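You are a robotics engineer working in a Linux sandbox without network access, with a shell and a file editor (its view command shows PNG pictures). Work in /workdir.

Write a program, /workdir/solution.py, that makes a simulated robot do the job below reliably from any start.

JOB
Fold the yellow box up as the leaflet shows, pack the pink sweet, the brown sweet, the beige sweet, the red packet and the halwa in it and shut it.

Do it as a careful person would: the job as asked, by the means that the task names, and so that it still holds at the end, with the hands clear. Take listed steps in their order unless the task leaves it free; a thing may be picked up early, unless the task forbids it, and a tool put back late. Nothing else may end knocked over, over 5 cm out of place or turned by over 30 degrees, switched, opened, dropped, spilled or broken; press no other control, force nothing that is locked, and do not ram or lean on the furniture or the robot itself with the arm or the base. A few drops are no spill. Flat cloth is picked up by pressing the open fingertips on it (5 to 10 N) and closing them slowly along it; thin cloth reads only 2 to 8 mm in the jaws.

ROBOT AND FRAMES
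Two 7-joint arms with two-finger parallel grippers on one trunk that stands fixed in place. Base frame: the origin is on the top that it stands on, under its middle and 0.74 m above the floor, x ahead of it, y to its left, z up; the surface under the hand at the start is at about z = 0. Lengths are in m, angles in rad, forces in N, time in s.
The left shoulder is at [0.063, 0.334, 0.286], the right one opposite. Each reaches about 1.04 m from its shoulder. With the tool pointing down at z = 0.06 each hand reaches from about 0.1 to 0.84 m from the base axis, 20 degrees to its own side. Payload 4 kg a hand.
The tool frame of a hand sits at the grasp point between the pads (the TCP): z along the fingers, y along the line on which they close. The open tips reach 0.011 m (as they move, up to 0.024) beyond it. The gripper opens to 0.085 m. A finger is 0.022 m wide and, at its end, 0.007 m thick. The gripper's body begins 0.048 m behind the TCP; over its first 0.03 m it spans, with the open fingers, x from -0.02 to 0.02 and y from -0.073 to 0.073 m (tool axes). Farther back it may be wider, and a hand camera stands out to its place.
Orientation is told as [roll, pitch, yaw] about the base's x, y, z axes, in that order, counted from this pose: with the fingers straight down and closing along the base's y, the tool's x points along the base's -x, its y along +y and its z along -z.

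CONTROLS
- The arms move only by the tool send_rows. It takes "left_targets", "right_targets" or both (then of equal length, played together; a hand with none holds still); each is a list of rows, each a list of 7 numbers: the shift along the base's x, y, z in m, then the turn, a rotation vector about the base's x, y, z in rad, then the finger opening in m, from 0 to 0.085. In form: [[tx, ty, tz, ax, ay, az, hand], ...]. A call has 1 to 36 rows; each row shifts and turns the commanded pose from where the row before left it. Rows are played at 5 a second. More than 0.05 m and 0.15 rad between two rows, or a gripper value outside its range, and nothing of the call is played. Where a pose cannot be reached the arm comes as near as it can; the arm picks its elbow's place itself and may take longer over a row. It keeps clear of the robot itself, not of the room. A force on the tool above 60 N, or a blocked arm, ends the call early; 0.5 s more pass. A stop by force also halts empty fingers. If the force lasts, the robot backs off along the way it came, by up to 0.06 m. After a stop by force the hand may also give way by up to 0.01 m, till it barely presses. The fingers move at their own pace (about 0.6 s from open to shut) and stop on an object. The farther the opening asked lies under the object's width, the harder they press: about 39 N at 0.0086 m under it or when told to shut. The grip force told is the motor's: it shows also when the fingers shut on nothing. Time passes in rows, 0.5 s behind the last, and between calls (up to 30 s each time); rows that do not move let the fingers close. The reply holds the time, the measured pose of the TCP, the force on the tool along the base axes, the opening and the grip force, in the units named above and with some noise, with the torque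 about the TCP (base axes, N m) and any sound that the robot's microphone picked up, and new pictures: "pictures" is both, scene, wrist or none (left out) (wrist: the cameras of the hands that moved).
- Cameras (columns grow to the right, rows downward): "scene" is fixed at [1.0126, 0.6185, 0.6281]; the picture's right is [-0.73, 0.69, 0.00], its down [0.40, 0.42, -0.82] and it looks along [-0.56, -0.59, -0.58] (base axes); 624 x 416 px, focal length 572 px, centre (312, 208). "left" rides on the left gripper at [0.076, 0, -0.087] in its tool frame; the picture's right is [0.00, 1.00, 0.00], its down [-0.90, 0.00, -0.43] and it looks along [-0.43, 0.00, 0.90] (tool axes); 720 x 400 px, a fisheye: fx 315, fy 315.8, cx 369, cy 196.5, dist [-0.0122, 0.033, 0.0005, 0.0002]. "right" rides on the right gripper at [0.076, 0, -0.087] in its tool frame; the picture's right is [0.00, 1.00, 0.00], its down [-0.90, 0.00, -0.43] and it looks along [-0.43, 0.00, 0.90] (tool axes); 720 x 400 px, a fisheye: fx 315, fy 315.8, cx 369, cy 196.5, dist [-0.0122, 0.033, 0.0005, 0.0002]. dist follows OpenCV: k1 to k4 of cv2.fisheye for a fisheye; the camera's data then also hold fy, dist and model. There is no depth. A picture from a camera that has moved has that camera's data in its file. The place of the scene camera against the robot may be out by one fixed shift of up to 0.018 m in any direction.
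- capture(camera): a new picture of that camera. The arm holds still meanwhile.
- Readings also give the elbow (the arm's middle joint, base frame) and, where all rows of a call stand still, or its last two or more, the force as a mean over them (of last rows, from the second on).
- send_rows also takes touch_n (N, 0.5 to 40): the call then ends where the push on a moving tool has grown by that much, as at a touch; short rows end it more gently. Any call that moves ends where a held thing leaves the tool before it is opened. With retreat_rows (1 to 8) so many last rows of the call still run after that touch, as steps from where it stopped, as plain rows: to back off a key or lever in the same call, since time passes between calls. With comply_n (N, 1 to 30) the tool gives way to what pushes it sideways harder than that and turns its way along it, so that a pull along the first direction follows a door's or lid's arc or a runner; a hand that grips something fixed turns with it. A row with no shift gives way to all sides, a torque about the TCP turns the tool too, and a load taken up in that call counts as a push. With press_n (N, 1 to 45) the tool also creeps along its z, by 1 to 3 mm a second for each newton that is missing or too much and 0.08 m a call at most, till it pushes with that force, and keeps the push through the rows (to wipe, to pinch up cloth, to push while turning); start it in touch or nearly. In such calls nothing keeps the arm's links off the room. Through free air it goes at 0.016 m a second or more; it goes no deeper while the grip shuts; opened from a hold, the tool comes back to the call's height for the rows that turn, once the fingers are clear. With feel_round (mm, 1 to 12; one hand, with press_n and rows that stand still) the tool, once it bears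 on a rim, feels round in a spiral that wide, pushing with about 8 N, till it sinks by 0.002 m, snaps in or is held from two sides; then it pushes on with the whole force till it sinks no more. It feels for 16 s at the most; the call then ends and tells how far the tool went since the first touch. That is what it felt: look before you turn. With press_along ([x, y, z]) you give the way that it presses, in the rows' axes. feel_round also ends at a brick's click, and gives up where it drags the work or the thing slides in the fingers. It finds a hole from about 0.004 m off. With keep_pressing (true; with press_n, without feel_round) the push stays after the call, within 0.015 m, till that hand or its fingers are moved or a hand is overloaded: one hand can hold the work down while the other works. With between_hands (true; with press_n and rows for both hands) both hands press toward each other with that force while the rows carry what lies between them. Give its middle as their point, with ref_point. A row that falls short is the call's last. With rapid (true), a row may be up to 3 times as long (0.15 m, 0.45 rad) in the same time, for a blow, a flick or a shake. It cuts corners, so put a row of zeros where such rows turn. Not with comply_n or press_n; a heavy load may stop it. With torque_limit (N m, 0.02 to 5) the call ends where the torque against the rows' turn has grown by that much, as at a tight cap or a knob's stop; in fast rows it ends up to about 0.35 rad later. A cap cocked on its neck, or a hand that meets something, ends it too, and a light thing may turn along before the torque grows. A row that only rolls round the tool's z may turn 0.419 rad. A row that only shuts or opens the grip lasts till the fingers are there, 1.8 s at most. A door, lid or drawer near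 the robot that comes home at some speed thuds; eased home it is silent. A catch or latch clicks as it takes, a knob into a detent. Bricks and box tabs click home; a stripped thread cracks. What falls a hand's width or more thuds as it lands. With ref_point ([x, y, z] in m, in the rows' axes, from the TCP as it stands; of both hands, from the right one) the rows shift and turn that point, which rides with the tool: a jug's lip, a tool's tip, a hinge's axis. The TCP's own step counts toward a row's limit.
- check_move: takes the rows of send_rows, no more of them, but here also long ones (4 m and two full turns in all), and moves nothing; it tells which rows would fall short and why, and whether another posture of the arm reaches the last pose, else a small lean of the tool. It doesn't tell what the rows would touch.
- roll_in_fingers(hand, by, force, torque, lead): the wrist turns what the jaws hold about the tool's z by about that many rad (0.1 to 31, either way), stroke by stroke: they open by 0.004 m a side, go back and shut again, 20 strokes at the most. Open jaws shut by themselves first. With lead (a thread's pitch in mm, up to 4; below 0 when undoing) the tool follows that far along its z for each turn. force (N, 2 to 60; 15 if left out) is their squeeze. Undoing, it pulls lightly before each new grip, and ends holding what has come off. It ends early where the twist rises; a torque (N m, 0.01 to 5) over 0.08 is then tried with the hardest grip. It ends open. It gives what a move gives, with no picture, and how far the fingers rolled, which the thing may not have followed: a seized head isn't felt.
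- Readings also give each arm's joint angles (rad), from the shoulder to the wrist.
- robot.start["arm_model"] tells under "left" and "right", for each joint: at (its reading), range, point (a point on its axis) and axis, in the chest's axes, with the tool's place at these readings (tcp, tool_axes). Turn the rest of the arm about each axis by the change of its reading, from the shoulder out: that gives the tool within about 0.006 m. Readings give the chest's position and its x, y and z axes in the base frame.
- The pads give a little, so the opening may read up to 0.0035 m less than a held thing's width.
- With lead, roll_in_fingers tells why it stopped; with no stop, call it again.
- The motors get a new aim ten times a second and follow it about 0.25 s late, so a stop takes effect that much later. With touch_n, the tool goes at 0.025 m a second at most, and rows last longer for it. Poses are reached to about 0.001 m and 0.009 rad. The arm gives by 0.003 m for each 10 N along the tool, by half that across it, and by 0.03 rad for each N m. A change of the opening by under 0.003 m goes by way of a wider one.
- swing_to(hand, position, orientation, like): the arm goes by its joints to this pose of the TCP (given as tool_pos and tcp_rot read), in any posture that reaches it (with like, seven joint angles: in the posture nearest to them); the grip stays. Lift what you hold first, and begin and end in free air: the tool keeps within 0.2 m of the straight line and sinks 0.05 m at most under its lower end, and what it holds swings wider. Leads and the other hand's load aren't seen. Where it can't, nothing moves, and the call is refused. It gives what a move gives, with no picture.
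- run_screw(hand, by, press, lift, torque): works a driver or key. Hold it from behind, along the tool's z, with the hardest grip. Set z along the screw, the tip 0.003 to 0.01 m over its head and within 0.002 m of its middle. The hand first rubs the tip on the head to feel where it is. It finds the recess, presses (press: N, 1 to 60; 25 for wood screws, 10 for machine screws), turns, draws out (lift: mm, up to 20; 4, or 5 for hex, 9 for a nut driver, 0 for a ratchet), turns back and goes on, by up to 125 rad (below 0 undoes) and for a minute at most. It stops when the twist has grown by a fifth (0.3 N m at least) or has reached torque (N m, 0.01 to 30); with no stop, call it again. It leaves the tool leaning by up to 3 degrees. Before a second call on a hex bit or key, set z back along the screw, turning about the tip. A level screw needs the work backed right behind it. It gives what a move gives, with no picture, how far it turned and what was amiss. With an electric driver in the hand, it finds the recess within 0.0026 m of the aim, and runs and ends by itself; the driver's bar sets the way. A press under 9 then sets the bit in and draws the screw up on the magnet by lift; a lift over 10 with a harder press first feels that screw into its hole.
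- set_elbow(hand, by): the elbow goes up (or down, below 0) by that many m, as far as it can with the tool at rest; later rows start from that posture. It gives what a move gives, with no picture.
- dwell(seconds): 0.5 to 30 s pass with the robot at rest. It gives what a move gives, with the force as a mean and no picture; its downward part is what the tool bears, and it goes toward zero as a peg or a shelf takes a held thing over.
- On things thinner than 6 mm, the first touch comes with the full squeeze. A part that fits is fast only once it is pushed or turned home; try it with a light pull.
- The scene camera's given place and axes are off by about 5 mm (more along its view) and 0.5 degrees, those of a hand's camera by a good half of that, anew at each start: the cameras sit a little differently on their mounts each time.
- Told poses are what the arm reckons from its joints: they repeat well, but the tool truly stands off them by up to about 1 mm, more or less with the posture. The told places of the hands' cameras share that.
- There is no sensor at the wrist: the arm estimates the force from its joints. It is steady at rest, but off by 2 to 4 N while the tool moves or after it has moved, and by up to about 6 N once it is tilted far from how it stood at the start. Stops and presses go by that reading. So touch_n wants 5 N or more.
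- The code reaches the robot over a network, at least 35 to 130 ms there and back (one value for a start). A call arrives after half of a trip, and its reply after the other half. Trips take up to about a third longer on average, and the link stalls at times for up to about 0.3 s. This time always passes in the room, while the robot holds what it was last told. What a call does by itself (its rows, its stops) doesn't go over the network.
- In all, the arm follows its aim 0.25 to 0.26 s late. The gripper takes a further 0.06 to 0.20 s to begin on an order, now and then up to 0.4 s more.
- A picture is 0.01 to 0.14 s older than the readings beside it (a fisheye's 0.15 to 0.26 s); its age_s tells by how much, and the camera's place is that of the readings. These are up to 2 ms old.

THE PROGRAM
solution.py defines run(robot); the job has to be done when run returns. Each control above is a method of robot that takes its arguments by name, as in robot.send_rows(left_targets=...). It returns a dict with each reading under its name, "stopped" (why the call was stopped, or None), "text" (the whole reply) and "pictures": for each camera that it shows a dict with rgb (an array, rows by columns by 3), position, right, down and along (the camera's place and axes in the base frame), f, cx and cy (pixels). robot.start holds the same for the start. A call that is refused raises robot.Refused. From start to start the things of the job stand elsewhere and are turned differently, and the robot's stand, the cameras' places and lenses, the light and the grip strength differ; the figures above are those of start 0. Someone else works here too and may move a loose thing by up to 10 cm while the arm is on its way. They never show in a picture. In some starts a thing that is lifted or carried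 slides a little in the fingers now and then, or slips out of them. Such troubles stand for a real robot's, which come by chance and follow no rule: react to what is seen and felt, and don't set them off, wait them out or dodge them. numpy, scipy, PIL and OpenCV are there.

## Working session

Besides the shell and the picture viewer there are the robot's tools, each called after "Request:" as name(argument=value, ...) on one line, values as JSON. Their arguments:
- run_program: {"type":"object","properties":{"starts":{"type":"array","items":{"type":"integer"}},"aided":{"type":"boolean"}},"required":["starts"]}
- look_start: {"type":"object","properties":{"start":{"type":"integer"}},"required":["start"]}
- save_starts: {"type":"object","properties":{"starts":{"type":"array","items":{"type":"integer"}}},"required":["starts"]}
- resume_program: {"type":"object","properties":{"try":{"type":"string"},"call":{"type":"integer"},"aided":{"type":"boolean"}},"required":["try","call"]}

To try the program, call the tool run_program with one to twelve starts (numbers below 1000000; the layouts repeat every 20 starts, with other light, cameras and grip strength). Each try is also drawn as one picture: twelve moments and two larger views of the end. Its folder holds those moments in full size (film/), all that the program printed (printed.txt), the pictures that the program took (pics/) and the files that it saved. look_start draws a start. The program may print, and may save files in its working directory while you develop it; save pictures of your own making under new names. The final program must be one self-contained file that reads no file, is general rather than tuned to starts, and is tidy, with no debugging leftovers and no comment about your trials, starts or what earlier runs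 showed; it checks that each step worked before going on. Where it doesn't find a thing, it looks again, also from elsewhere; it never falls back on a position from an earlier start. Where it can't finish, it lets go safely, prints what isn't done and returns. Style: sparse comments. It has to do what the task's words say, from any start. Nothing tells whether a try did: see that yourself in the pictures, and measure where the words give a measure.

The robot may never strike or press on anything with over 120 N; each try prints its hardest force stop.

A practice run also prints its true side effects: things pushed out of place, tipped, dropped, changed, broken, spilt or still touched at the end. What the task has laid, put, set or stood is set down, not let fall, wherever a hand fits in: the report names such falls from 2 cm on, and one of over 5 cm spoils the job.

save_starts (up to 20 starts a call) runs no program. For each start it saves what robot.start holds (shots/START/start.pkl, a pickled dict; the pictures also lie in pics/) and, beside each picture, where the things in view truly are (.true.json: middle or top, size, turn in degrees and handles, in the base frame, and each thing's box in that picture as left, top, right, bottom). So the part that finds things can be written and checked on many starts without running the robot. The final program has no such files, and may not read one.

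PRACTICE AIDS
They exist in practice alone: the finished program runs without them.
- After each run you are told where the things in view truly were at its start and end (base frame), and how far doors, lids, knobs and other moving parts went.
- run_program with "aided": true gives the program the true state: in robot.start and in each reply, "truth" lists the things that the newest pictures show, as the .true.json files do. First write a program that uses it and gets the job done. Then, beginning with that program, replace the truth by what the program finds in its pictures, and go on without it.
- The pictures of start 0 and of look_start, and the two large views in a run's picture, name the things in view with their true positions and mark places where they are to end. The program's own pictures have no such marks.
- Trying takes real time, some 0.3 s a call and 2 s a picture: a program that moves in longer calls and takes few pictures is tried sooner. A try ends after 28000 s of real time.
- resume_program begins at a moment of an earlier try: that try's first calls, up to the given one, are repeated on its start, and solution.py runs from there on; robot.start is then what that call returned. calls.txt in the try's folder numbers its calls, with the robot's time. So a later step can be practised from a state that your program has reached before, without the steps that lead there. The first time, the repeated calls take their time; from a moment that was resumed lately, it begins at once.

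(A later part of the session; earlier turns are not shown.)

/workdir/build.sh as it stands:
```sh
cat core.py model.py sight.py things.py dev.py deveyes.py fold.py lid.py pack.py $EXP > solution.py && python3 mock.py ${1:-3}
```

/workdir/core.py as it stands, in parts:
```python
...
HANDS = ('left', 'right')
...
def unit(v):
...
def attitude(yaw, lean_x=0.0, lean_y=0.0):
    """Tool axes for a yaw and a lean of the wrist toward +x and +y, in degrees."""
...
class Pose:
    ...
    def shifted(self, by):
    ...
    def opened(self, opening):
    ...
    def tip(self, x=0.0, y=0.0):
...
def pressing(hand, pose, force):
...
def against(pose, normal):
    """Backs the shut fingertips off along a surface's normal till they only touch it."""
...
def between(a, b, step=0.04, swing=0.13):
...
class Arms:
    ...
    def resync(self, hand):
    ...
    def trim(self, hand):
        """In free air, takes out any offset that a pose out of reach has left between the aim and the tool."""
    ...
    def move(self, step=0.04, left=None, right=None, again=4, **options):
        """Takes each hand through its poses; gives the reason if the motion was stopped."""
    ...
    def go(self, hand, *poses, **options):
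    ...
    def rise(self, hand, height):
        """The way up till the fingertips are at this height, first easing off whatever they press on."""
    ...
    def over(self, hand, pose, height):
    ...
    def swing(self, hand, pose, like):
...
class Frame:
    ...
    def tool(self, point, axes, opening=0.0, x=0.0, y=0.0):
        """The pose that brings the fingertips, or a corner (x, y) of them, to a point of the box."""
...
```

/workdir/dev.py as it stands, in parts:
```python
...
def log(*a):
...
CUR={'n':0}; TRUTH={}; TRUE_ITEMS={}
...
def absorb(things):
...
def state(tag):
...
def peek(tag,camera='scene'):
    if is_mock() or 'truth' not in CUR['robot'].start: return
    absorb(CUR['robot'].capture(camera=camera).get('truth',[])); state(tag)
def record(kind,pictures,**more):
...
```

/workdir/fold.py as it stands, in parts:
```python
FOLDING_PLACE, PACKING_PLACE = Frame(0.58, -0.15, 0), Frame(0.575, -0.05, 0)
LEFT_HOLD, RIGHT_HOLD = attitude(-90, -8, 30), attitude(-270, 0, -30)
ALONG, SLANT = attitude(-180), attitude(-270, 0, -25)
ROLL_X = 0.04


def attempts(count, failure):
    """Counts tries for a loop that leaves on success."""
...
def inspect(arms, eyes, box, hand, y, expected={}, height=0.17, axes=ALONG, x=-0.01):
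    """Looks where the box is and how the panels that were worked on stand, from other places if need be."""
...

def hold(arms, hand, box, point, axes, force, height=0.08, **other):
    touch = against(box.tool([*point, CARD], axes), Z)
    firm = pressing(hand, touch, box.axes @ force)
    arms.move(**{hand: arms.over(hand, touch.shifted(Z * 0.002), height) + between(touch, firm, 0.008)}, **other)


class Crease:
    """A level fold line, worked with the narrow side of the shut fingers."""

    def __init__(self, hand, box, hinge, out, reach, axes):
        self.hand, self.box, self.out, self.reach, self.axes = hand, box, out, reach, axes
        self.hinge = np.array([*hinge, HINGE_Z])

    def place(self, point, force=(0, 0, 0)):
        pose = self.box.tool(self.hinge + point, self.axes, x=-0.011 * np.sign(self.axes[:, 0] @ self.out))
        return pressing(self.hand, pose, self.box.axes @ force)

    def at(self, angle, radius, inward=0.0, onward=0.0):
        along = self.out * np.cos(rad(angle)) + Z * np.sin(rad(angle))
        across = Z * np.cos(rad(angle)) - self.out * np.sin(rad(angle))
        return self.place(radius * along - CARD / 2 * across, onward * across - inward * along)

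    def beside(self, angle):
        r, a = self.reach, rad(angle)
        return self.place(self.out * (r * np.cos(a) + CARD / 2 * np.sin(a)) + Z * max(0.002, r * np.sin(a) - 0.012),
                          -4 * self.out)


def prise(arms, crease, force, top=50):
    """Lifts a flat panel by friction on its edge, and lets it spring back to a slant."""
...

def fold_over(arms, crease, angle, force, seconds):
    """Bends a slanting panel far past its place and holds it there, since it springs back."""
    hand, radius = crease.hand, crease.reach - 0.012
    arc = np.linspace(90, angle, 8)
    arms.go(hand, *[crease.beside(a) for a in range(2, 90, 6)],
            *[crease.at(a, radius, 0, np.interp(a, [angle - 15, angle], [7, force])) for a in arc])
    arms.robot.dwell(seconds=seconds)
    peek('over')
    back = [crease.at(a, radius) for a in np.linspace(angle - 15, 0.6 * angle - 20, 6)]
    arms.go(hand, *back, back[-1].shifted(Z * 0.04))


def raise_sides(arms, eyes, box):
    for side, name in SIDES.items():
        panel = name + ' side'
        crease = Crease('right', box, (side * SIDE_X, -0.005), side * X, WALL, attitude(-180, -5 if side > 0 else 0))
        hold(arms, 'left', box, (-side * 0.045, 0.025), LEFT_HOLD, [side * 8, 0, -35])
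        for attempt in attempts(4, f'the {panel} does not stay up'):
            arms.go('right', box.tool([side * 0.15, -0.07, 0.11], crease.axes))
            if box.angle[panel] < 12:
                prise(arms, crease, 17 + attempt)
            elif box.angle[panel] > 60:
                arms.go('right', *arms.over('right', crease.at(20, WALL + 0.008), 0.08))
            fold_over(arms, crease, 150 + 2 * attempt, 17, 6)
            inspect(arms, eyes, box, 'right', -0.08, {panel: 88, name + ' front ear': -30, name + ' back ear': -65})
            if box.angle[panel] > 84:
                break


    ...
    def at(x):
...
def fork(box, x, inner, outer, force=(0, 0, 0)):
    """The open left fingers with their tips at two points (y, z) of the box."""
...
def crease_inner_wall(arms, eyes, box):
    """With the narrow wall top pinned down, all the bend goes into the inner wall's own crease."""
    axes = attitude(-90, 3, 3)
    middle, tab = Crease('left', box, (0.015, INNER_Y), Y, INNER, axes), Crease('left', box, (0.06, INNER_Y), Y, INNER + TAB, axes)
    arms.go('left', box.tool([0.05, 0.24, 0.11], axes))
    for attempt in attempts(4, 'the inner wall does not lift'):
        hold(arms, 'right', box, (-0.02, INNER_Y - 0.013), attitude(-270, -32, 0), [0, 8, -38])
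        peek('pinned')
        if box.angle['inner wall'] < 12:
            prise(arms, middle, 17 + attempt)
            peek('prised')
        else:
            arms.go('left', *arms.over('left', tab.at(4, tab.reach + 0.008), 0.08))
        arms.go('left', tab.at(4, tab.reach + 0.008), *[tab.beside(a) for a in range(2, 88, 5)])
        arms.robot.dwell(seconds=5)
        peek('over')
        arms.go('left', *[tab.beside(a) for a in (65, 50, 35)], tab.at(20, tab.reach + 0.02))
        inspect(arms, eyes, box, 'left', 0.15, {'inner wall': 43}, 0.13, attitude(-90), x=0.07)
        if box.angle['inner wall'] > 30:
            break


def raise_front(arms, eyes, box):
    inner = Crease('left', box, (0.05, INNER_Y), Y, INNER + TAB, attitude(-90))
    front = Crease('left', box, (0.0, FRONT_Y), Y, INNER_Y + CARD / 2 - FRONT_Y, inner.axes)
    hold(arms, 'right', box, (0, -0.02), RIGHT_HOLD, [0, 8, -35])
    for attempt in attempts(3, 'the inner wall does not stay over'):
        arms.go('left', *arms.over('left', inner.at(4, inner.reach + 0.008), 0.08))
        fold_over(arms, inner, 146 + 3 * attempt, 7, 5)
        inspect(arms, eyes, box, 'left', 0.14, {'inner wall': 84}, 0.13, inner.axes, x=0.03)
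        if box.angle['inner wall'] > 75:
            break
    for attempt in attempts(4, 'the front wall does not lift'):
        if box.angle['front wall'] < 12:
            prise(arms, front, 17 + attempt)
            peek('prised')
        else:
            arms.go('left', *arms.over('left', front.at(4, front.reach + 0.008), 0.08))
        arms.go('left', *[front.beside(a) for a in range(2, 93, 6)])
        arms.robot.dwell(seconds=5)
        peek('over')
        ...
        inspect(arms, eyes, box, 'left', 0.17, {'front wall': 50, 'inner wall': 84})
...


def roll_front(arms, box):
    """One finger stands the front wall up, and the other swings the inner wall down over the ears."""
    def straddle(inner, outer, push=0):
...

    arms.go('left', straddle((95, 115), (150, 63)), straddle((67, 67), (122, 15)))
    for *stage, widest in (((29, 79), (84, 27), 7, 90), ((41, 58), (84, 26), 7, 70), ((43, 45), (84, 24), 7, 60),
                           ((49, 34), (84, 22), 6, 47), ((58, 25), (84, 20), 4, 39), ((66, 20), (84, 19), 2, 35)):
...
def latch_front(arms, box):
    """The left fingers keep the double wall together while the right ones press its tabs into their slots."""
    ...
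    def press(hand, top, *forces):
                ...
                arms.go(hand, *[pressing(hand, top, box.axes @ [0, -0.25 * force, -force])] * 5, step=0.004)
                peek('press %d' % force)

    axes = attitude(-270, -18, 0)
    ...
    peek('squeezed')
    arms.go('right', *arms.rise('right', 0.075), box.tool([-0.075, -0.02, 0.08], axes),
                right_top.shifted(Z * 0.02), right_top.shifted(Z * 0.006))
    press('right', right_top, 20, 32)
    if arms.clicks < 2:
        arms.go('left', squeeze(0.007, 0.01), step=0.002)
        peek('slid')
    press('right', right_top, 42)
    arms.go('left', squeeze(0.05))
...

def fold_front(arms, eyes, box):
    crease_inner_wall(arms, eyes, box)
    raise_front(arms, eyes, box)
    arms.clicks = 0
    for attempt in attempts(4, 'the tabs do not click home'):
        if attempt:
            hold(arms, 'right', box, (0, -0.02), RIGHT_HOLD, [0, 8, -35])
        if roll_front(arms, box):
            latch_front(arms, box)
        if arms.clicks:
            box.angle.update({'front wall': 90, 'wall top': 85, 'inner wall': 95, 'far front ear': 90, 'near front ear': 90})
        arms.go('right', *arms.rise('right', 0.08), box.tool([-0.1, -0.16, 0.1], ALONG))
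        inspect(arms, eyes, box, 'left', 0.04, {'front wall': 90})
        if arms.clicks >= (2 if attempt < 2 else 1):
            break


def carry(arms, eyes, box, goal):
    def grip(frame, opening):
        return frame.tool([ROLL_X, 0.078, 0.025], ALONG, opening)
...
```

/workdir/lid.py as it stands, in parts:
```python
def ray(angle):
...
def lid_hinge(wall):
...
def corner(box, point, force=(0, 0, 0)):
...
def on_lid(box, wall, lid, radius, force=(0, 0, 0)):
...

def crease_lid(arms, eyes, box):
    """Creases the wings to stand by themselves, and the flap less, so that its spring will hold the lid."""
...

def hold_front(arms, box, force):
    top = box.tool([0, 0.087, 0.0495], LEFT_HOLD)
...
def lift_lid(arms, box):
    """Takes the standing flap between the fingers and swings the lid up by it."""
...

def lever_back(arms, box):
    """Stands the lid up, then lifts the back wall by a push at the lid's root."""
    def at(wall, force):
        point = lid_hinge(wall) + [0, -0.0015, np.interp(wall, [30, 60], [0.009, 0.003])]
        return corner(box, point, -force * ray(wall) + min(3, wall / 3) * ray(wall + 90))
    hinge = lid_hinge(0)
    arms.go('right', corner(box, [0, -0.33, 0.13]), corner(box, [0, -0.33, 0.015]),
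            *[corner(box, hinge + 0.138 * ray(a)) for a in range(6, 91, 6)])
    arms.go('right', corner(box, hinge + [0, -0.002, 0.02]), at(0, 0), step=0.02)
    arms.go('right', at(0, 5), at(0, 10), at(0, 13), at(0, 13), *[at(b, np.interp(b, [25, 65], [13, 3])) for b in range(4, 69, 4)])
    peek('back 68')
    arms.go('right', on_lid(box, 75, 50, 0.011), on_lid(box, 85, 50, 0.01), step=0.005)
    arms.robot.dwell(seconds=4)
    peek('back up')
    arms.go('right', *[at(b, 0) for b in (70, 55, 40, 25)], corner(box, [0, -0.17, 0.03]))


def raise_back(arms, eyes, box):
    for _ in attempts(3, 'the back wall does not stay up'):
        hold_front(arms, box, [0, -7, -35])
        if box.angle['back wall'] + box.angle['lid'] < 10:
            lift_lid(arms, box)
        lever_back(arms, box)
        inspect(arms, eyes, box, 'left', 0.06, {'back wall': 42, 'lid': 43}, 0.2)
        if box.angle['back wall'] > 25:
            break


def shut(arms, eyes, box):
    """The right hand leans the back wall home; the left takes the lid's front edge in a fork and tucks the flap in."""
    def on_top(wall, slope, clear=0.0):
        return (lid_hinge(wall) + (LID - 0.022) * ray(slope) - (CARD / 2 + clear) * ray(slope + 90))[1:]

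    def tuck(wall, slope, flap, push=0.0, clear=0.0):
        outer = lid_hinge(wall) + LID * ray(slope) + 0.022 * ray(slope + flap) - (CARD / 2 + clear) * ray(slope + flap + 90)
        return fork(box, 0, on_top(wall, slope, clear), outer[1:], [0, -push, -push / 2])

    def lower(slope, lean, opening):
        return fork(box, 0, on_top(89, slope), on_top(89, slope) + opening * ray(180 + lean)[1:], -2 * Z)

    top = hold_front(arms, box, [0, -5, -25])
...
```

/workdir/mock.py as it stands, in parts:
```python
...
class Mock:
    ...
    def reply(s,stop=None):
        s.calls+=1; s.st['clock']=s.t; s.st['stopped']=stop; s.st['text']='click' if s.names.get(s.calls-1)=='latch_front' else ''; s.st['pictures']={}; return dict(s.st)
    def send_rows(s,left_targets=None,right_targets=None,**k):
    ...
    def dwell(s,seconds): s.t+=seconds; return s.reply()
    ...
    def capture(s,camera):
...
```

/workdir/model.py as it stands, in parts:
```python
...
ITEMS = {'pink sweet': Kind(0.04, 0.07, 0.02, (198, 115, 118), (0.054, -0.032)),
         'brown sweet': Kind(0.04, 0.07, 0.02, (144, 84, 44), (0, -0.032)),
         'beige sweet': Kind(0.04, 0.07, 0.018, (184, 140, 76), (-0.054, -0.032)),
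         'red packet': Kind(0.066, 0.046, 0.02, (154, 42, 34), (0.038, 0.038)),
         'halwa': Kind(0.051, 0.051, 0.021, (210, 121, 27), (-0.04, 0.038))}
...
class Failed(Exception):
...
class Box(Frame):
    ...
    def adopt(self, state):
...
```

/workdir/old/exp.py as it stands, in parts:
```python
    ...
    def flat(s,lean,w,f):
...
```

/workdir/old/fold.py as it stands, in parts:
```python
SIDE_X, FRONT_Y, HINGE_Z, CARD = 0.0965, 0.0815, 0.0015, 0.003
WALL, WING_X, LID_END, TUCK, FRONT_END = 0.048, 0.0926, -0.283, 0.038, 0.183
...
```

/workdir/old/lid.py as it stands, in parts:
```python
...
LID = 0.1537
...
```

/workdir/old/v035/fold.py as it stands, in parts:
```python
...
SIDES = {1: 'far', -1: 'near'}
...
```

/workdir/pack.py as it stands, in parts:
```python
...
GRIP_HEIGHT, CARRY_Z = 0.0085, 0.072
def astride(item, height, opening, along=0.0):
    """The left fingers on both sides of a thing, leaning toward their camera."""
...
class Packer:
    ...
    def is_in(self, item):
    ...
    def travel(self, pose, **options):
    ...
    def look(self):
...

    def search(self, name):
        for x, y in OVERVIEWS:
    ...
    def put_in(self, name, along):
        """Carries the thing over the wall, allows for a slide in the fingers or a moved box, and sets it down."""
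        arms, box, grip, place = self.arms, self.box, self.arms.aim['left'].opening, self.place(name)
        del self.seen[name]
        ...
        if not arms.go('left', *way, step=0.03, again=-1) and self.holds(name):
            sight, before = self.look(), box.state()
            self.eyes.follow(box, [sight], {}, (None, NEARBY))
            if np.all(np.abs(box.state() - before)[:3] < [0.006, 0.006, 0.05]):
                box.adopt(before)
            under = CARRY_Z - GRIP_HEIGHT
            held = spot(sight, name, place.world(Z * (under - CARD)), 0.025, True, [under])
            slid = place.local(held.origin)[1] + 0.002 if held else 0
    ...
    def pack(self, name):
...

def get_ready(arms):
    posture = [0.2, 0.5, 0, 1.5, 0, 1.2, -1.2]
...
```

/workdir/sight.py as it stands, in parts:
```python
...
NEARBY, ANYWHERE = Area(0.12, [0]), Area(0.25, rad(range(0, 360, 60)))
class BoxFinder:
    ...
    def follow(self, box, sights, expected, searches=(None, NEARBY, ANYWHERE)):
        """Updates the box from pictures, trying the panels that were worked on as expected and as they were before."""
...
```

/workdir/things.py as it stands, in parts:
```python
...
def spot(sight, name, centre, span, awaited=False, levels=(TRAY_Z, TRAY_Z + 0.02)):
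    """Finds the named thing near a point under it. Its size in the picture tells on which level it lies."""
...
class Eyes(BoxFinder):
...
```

View /workdir/v/a.png

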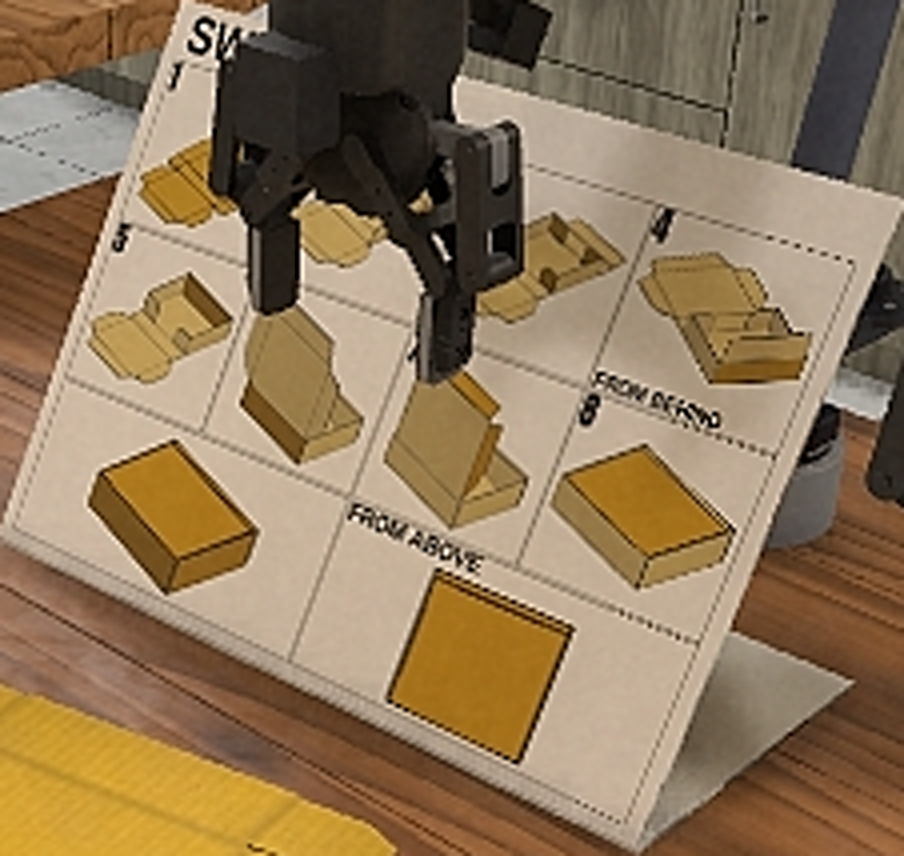

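```bash
cd /workdir && python3 - <<'EOF'
def sub(s,old,new):
    assert s.count(old)==1,(s.count(old),old)
    return s.replace(old,new)
def span(s,a,b,new):
    i=s.index(a); j=s.index(b,i) if b else len(s)
    return s[:i]+new+s[j:]
s=open('fold.py').read()
s=span(s,"def hold(","class Crease",'''def hold(arms, hand, box, point, axes, force):
    """Pins the card down with the shut fingertips, unless they are there already."""
    touch = against(box.tool([*point, CARD], axes), Z)
    firm = pressing(hand, touch, box.axes @ force)
    if np.linalg.norm(firm.pos - arms.aim[hand].pos) > 0.008:
        arms.go(hand, *arms.over(hand, touch.shifted(Z * 0.002), 0.08), *between(touch, firm, 0.008))


''')
s=sub(s,"""        hold(arms, 'left', box, (-side * 0.045, 0.025), LEFT_HOLD, [side * 8, 0, -35])
        for attempt in attempts(4, f'the {panel} does not stay up'):
""","""        for attempt in attempts(4, f'the {panel} does not stay up'):
            hold(arms, 'left', box, (-side * 0.045, 0.025), LEFT_HOLD, [side * 8, 0, -35])
""")
s=sub(s,"""    hold(arms, 'right', box, (0, -0.02), RIGHT_HOLD, [0, 8, -35])
    for attempt in attempts(3, 'the inner wall does not stay over'):
""","""    for attempt in attempts(3, 'the inner wall does not stay over'):
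        hold(arms, 'right', box, (0, -0.02), RIGHT_HOLD, FRONT_PIN)
""")
s=sub(s,"ROLL_X = 0.04\n","ROLL_X, FRONT_PIN = 0.04, np.array([0, 8, -35])\n")
s=sub(s,"""    arms.go('left', straddle((95, 115), (150, 63)), straddle((67, 67), (122, 15)))
""","""    hold(arms, 'right', box, (0, -0.02), RIGHT_HOLD, FRONT_PIN)
    arms.go('right', arms.aim['right'], press_n=36, press_along=unit(box.axes @ FRONT_PIN).tolist(), keep_pressing=True)
    arms.go('left', straddle((95, 115), (150, 63)), straddle((67, 67), (122, 15)))
""")
s=sub(s,"""    arms.go('right', *arms.rise('right', 0.075), box.tool([-0.075, -0.02, 0.08], axes),
                right_top.shifted(Z * 0.02), right_top.shifted(Z * 0.006))
""","""    arms.go('right', *arms.rise('right', 0.075), box.tool([-0.075, -0.02, 0.08], axes))
    arms.trim('right')
    arms.go('right', right_top.shifted(Z * 0.02), right_top.shifted(Z * 0.006))
""")
s=s.replace("                peek('press %d' % force)\n","").replace("        peek('slid')\n","")
s=span(s,"def fold_front","def carry",'''def fold_front(arms, eyes, box):
    crease_inner_wall(arms, eyes, box)
    raise_front(arms, eyes, box)
    rolled, arms.clicks = {'front wall': 90, 'wall top': 85, 'inner wall': 95}, 0
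    for attempt in attempts(5, 'the tabs do not click home'):
        if roll_front(arms, box):
            latch_front(arms, box)
        if arms.clicks:
            box.angle.update({**rolled, 'far front ear': 90, 'near front ear': 90})
        arms.go('right', *arms.rise('right', 0.08), box.tool([-0.1, -0.16, 0.1], ALONG))
        arms.trim('right')
        inspect(arms, eyes, box, 'left', 0.04, {} if arms.clicks else rolled)
        if arms.clicks >= 2 or (attempt >= 2 and box.angle['front wall'] > 82):
            break
    if arms.clicks < 2:
        print('The front wall stands, but not both tabs were heard to click.')


''')
s=sub(s,"def carry(arms, eyes, box, goal):\n","def carry(arms, eyes, box, goal=PACKING_PLACE):\n")
open('fold.py','w').write(s)

s=open('lid.py').read()
s=span(s,"def crease_lid","def hold_front",'''def at_root(box, wall, force=0):
    point = lid_hinge(wall) + [0, -0.0015, np.interp(wall, [30, 60], [0.009, 0.003])]
    return corner(box, point, -force * ray(wall) + min(3, wall / 3) * ray(wall + 90))


def back_off(box):
    return [at_root(box, wall) for wall in (85, 70, 55, 40, 25)] + [corner(box, [0, -0.17, 0.03])]


def slope_of(box):
    return box.angle['back wall'] + box.angle['lid']


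def crease_lid(arms, eyes, box):
    """Creases the flap only so far that its spring will hold the lid, and the wings till they stand by themselves."""
    def pin(x, force):
        hold(arms, 'left', box, (x, -0.185), attitude(-90, -8, 28), force)

    crease = Crease('right', box, (0, LID_END), -Y, TUCK, attitude(-270))
    arms.go('right', box.tool([-0.01, -0.31, 0.17], ALONG))
    pin(0, [0, -11, -45])
    inspect(arms, eyes, box, 'right', -0.31)
    for attempt in attempts(4, 'the flap takes no crease'):
        pin(0, [0, -11, -45])
        arms.go('right', box.tool([0, -0.34, 0.1], crease.axes))
        lift(arms, crease, box.angle['flap'], 16 + attempt)
        fold_over(arms, crease, 97 + 3 * attempt, 7, 4)
        inspect(arms, eyes, box, 'right', -0.31, {'flap': 59})
        if box.angle['flap'] > 45:
            break
    for side, name in SIDES.items():
        panel, crease = name + ' wing', Crease('right', box, (side * WING_X, -0.222), side * X, TUCK, ALONG)
        for attempt in attempts(4, f'the {panel} does not stay up'):
            pin(-side * 0.045, [side * 11, 0, -45])
            arms.go('right', box.tool([side * 0.15, -0.28, 0.09], ALONG))
            lift(arms, crease, box.angle[panel], 15 + attempt)
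            fold_over(arms, crease, 157 + 5 * attempt, 12, 6)
            inspect(arms, eyes, box, 'right', -0.29, {panel: 96})
            if box.angle[panel] > 91:
                break


''')
s=span(s,"def lever_back",None,'''def lever_back(arms, box):
    """Stands the lid up, then lifts the back wall by a push at the lid's root."""
    hinge = lid_hinge(0)
    arms.go('right', corner(box, [0, -0.33, 0.13]), corner(box, [0, -0.33, 0.015]),
            *[corner(box, hinge + 0.138 * ray(a)) for a in range(6, 91, 6)])
    arms.go('right', corner(box, hinge + [0, -0.002, 0.02]), at_root(box, 0), step=0.02)
    arms.go('right', *[at_root(box, 0, force) for force in (5, 10, 13, 13)],
            *[at_root(box, wall, np.interp(wall, [25, 65], [13, 3])) for wall in range(4, 69, 4)])
    peek('back 68')
    arms.go('right', on_lid(box, 75, 50, 0.011), on_lid(box, 85, 50, 0.01), step=0.005)
    arms.robot.dwell(seconds=4)
    peek('back up')
    arms.go('right', *back_off(box)[1:])


def raise_back(arms, eyes, box):
    for _ in attempts(3, 'the back wall does not stay up'):
        hold_front(arms, box, [0, -7, -35])
        if slope_of(box) < 10:
            lift_lid(arms, box)
        lever_back(arms, box)
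        inspect(arms, eyes, box, 'left', 0.06, {'back wall': 42, 'lid': 43}, 0.2)
        if box.angle['back wall'] > 25:
            break


def lean_back(arms, eyes, box):
    """The right hand leans the back wall home, and pins the box by its top edge so that the left one is free."""
    for _ in attempts(3, 'the back wall does not come upright'):
        top = hold_front(arms, box, [0, -5, -25])
        arms.go('right', *back_off(box)[-1:], on_lid(box, 20, 30, 0.014), on_lid(box, 35, 35, 0.012))
        arms.go('right', on_lid(box, 50, 42, 0.012), on_lid(box, 70, 50, 0.011, 2 * ray(210)),
                on_lid(box, 90, 55, 0.008, 4 * ray(235)), step=0.005)
        arms.go('right', on_lid(box, 90, 65, 0.0, [0, 8, -18]), step=0.004)
        peek('firm')
        arms.go('left', top, top.shifted(box.axes @ [0, 0.01, 0.006]), top.shifted(box.axes @ [0, 0.05, 0.02]), step=0.012)
        inspect(arms, eyes, box, 'left', 0.13, {'back wall': 89, 'lid': 66})
        if box.angle['back wall'] > 76 and slope_of(box) > 140:
            return
        arms.go('right', *back_off(box), step=0.012)


def lid_top(wall, slope, clear=0.0):
    return (lid_hinge(wall) + (LID - 0.022) * ray(slope) - (CARD / 2 + clear) * ray(slope + 90))[1:]


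def on_flap(box, wall, slope, flap, push=0.0, clear=0.0):
    """One left finger on the lid and the other on the flap."""
    outer = lid_hinge(wall) + LID * ray(slope) + 0.022 * ray(slope + flap) - (CARD / 2 + clear) * ray(slope + flap + 90)
    return fork(box, 0, lid_top(wall, slope, clear), outer[1:], [0, -push, -push / 2])


def bend_flap(arms, eyes, box):
    """Bends the flap square to the lid; gives the way by which the left hand came."""
    lean_back(arms, eyes, box)
    stance = box.angle['back wall'], slope_of(box), box.angle['flap']
    near = on_flap(box, *stance, clear=0.012)
    way = [near.shifted(box.axes @ [0, 0.06, 0.03]), near.shifted(box.axes @ [0, 0.005, 0.02]), near]
    arms.go('left', *way)
    arms.go('left', on_flap(box, *stance), on_flap(box, 86, 158, 88, 2), step=0.004)
    return way


def turn_flap_in(arms, eyes, box):
    """With the back wall up, the flap is folded in beside the wings; then the lid may spring open for packing."""
    way = bend_flap(arms, eyes, box)
    arms.robot.dwell(seconds=1)
    peek('square')
    arms.go('left', way[-1], *way[::-1], box.tool([0, 0.14, 0.17], ALONG))
    arms.go('right', *back_off(box), step=0.012)
    inspect(arms, eyes, box, 'left', 0.08, {'back wall': 45, 'lid': 44}, 0.2)
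    if slope_of(box) > 110:
        raise Failed('the lid does not spring open')


def shut(arms, eyes, box):
    def lower(slope, lean, opening):
        return fork(box, 0, lid_top(89, slope), lid_top(89, slope) + opening * ray(180 + lean)[1:], -2 * Z)

    for attempt in attempts(4, 'the lid does not stay shut'):
        ajar = slope_of(box) < 168
        if ajar:
            bend_flap(arms, eyes, box)
            arms.go('left', on_flap(box, 87, 160, 108, 4), step=0.004)
            peek('bent')
            arms.go('left', on_flap(box, 87, 164, 108, 4), on_flap(box, 87, 168, 108, 4), step=0.004)
            peek('tucked')
            arms.go('left', lower(169, 25, 0.034), lower(170, 5, 0.034), step=0.004)
            arms.go('left', lower(174, 0, 0.034), step=0.004)
        else:
            arms.go('left', lower(160, 0, 0.02))
        arms.go('left', lower(177, 0, 0.02), lower(180, 0, 0.001), step=0.004)
        arms.robot.dwell(seconds=2)
        peek('shut')
        arms.move(0.012, left=[lower(160, 0, 0.001)], right=back_off(box) if ajar else None)
        arms.robot.dwell(seconds=5)
        box.angle.update({'back wall': 45, 'lid': 47})
        inspect(arms, eyes, box, 'left', 0.13, {'back wall': 89, 'lid': 90, 'flap': 88})
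        if slope_of(box) > 176.5 - attempt:
            break
''')
s=s.replace("""        arms.move(0.012, left=[lower(160, 0, 0.001)], right=back_off(box) if ajar else None)
""","""        arms.move(0.012, left=[lower(160, 0, 0.001), box.tool([0, 0.13, 0.13], ALONG)], right=back_off(box) if ajar else None)
""")
open('lid.py','w').write(s)

s=open('fold.py').read()
s=sub(s,"def fold_over(",'''def lift(arms, crease, angle, force):
    """Brings the fingers beside a panel's free edge, prising it up first if it lies flat."""
    if angle < 12:
        prise(arms, crease, force)
        peek('prised')
    else:
        arms.go(crease.hand, *arms.over(crease.hand, crease.at(4, crease.reach + 0.008), 0.08))


def fold_over(''')
s=sub(s,"""            if box.angle[panel] < 12:
                prise(arms, crease, 17 + attempt)
            elif box.angle[panel] > 60:
                arms.go('right', *arms.over('right', crease.at(20, WALL + 0.008), 0.08))
""","""            lift(arms, crease, box.angle[panel], 17 + attempt)
""")
s=sub(s,"""        if box.angle['inner wall'] < 12:
            prise(arms, middle, 17 + attempt)
            peek('prised')
        else:
            arms.go('left', *arms.over('left', tab.at(4, tab.reach + 0.008), 0.08))
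""","""        lift(arms, middle, box.angle['inner wall'], 17 + attempt)
""")
s=sub(s,"""        if box.angle['front wall'] < 12:
            prise(arms, front, 17 + attempt)
            peek('prised')
        else:
            arms.go('left', *arms.over('left', front.at(4, front.reach + 0.008), 0.08))
""","""        lift(arms, front, box.angle['front wall'], 17 + attempt)
""")
open('fold.py','w').write(s)

s=open('pack.py').read()
s=sub(s,"""            sight, before = self.look(), box.state()
            self.eyes.follow(box, [sight], {}, (None, NEARBY))
            if np.all(np.abs(box.state() - before)[:3] < [0.006, 0.006, 0.05]):
                box.adopt(before)
            under""","""            sight, under = self.look_at_box(), CARRY_Z - GRIP_HEIGHT
            under""")
s=sub(s,"            under = CARRY_Z - GRIP_HEIGHT\n","")
s=sub(s,"    def search(self, name):",'''    def look_at_box(self):
        sight, before = self.look(), self.box.state()
        self.eyes.follow(self.box, [sight], {}, (None, NEARBY))
        if np.all(np.abs(self.box.state() - before)[:3] < [0.006, 0.006, 0.05]):
            self.box.adopt(before)
        return sight

    def search(self, name):''')
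s=sub(s,"arms, box, grip, place = self.arms, self.box, self.arms.aim","arms, grip, place = self.arms, self.arms.aim")
s=span(s,"def get_ready",None,'''def pack_all(arms, eyes, box):
    packer = Packer(arms, eyes, box)
    for name in ITEMS:
        packer.pack(name)
    packer.travel(astride(box, 0.15, 0.085, 0.015))
    sight = packer.look_at_box()
    for name in ITEMS:
        item = spot(sight, name, packer.seen[name].origin, 0.012, True)
        if not (item and packer.is_in(item) and item.origin[2] < 0.01):
            packer.pack(name)


def get_ready(arms, eyes, box):
    ready, posture = Pose([0.5, 0.2, 0.27], attitude(-90), 0), [0.2, 0.5, 0, 1.5, 0, 1.2, -1.2]
    arms.move(left=[arms.aim['left'].opened(0)], right=[Pose([0.52, -0.2, 0.26], attitude(-180), 0)])
    try:
        arms.swing('left', ready, posture)
    except arms.robot.Refused:
        arms.go('left', Pose([0.5, 0.3, 0.33], attitude(-45), 0))
        arms.swing('left', ready, posture)


def withdraw(arms):
    """Sets down whatever is held, and takes both hands up out of the way."""
    for hand in HANDS:
        arms.resync(hand)
        width = arms.width(hand)
        if arms.reply[hand + '_grasp_force'] > 2 and width > 0.002:
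            if width > 0.03:
                arms.go(hand, arms.aim[hand].shifted(Z * (GRIP_HEIGHT - arms.aim[hand].tip()[2])), step=0.005, touch_n=7, again=-1)
            arms.go(hand, *[arms.aim[hand].opened(min(0.085, width + 0.015))] * 2)
        arms.go(hand, *arms.rise(hand, 0.2))


STEPS = [('getting ready', get_ready), ('placing the blank', place_blank), ('raising the sides', raise_sides),
         ('turning the ears in', turn_ears_in), ('rolling the front wall', fold_front), ('sliding the box to the tray', carry),
         ('creasing the lid', crease_lid), ('raising the back wall', raise_back), ('turning the flap in', turn_flap_in),
         ('packing', pack_all), ('shutting the lid', shut)]


def run(robot):
    arms, eyes, box = Arms(robot), Eyes(robot), Box()
    for i, (_, step) in enumerate(STEPS):
        try:
            step(arms, eyes, box)
        except (Failed, robot.Refused) as trouble:
            log('FAILED', trouble)
            print(f'Stopped: {trouble}. Not done:', ', '.join(name for name, _ in STEPS[i:]))
            break
    else:
        print('The box is folded, packed and shut.')
    withdraw(arms)
    log('real', time.time() - T0)
''')
open('pack.py','w').write(s)
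s=open('dev.py').read()
s=s.replace("absorb(CUR['robot'].capture(camera=camera).get('truth',[])); state(tag)","o=CUR['robot'].capture(camera=camera); absorb(o.get('truth',[])); state(tag)\n    if 'heard' in o.get('text',''): log('HEARD IN CAPTURE',o['text'][-100:])")
open('dev.py','w').write(s)
s=open('mock.py').read()
s=s.replace("'click' if s.names.get(s.calls-1)=='latch_front'","'click, click' if s.names.get(s.calls-1)=='press'")
open('mock.py','w').write(s)
EOF
sh build.sh 3; tail -5 /tmp/m/log.txt | cut -c1-200
```

```text
The box is folded, packed and shut.
ok: t=565 calls=214 pics=52
call 22 fold_over gap 12 link link [ 0.609 -0.109  0.005] [ 0.506 -0.157  0.037]
call 47 prise gap 4 link body [0.594 0.03  0.023] [ 0.538 -0.025  0.003]
call 48 prise gap 2 link body [0.593 0.024 0.048] [ 0.538 -0.025  0.003]
call 49 prise gap 14 link body [0.596 0.035 0.066] [ 0.538 -0.025  0.003]
  556.0 shut l[ 15 130 130] e0 F[0 0 0] w0.0 r[  63 -176   25] e0 F[0 0 0] w0.0 
  562.4 inspect l[  5 128 170] e0 F[0 0 0] w0.0 
  563.4 withdraw l[  5 128 200] e0 F[0 0 0] w0.0 
  565.2 withdraw r[  63 -176  200] e0 F[0 0 0] w0.0 
real 1.553812026977539
```

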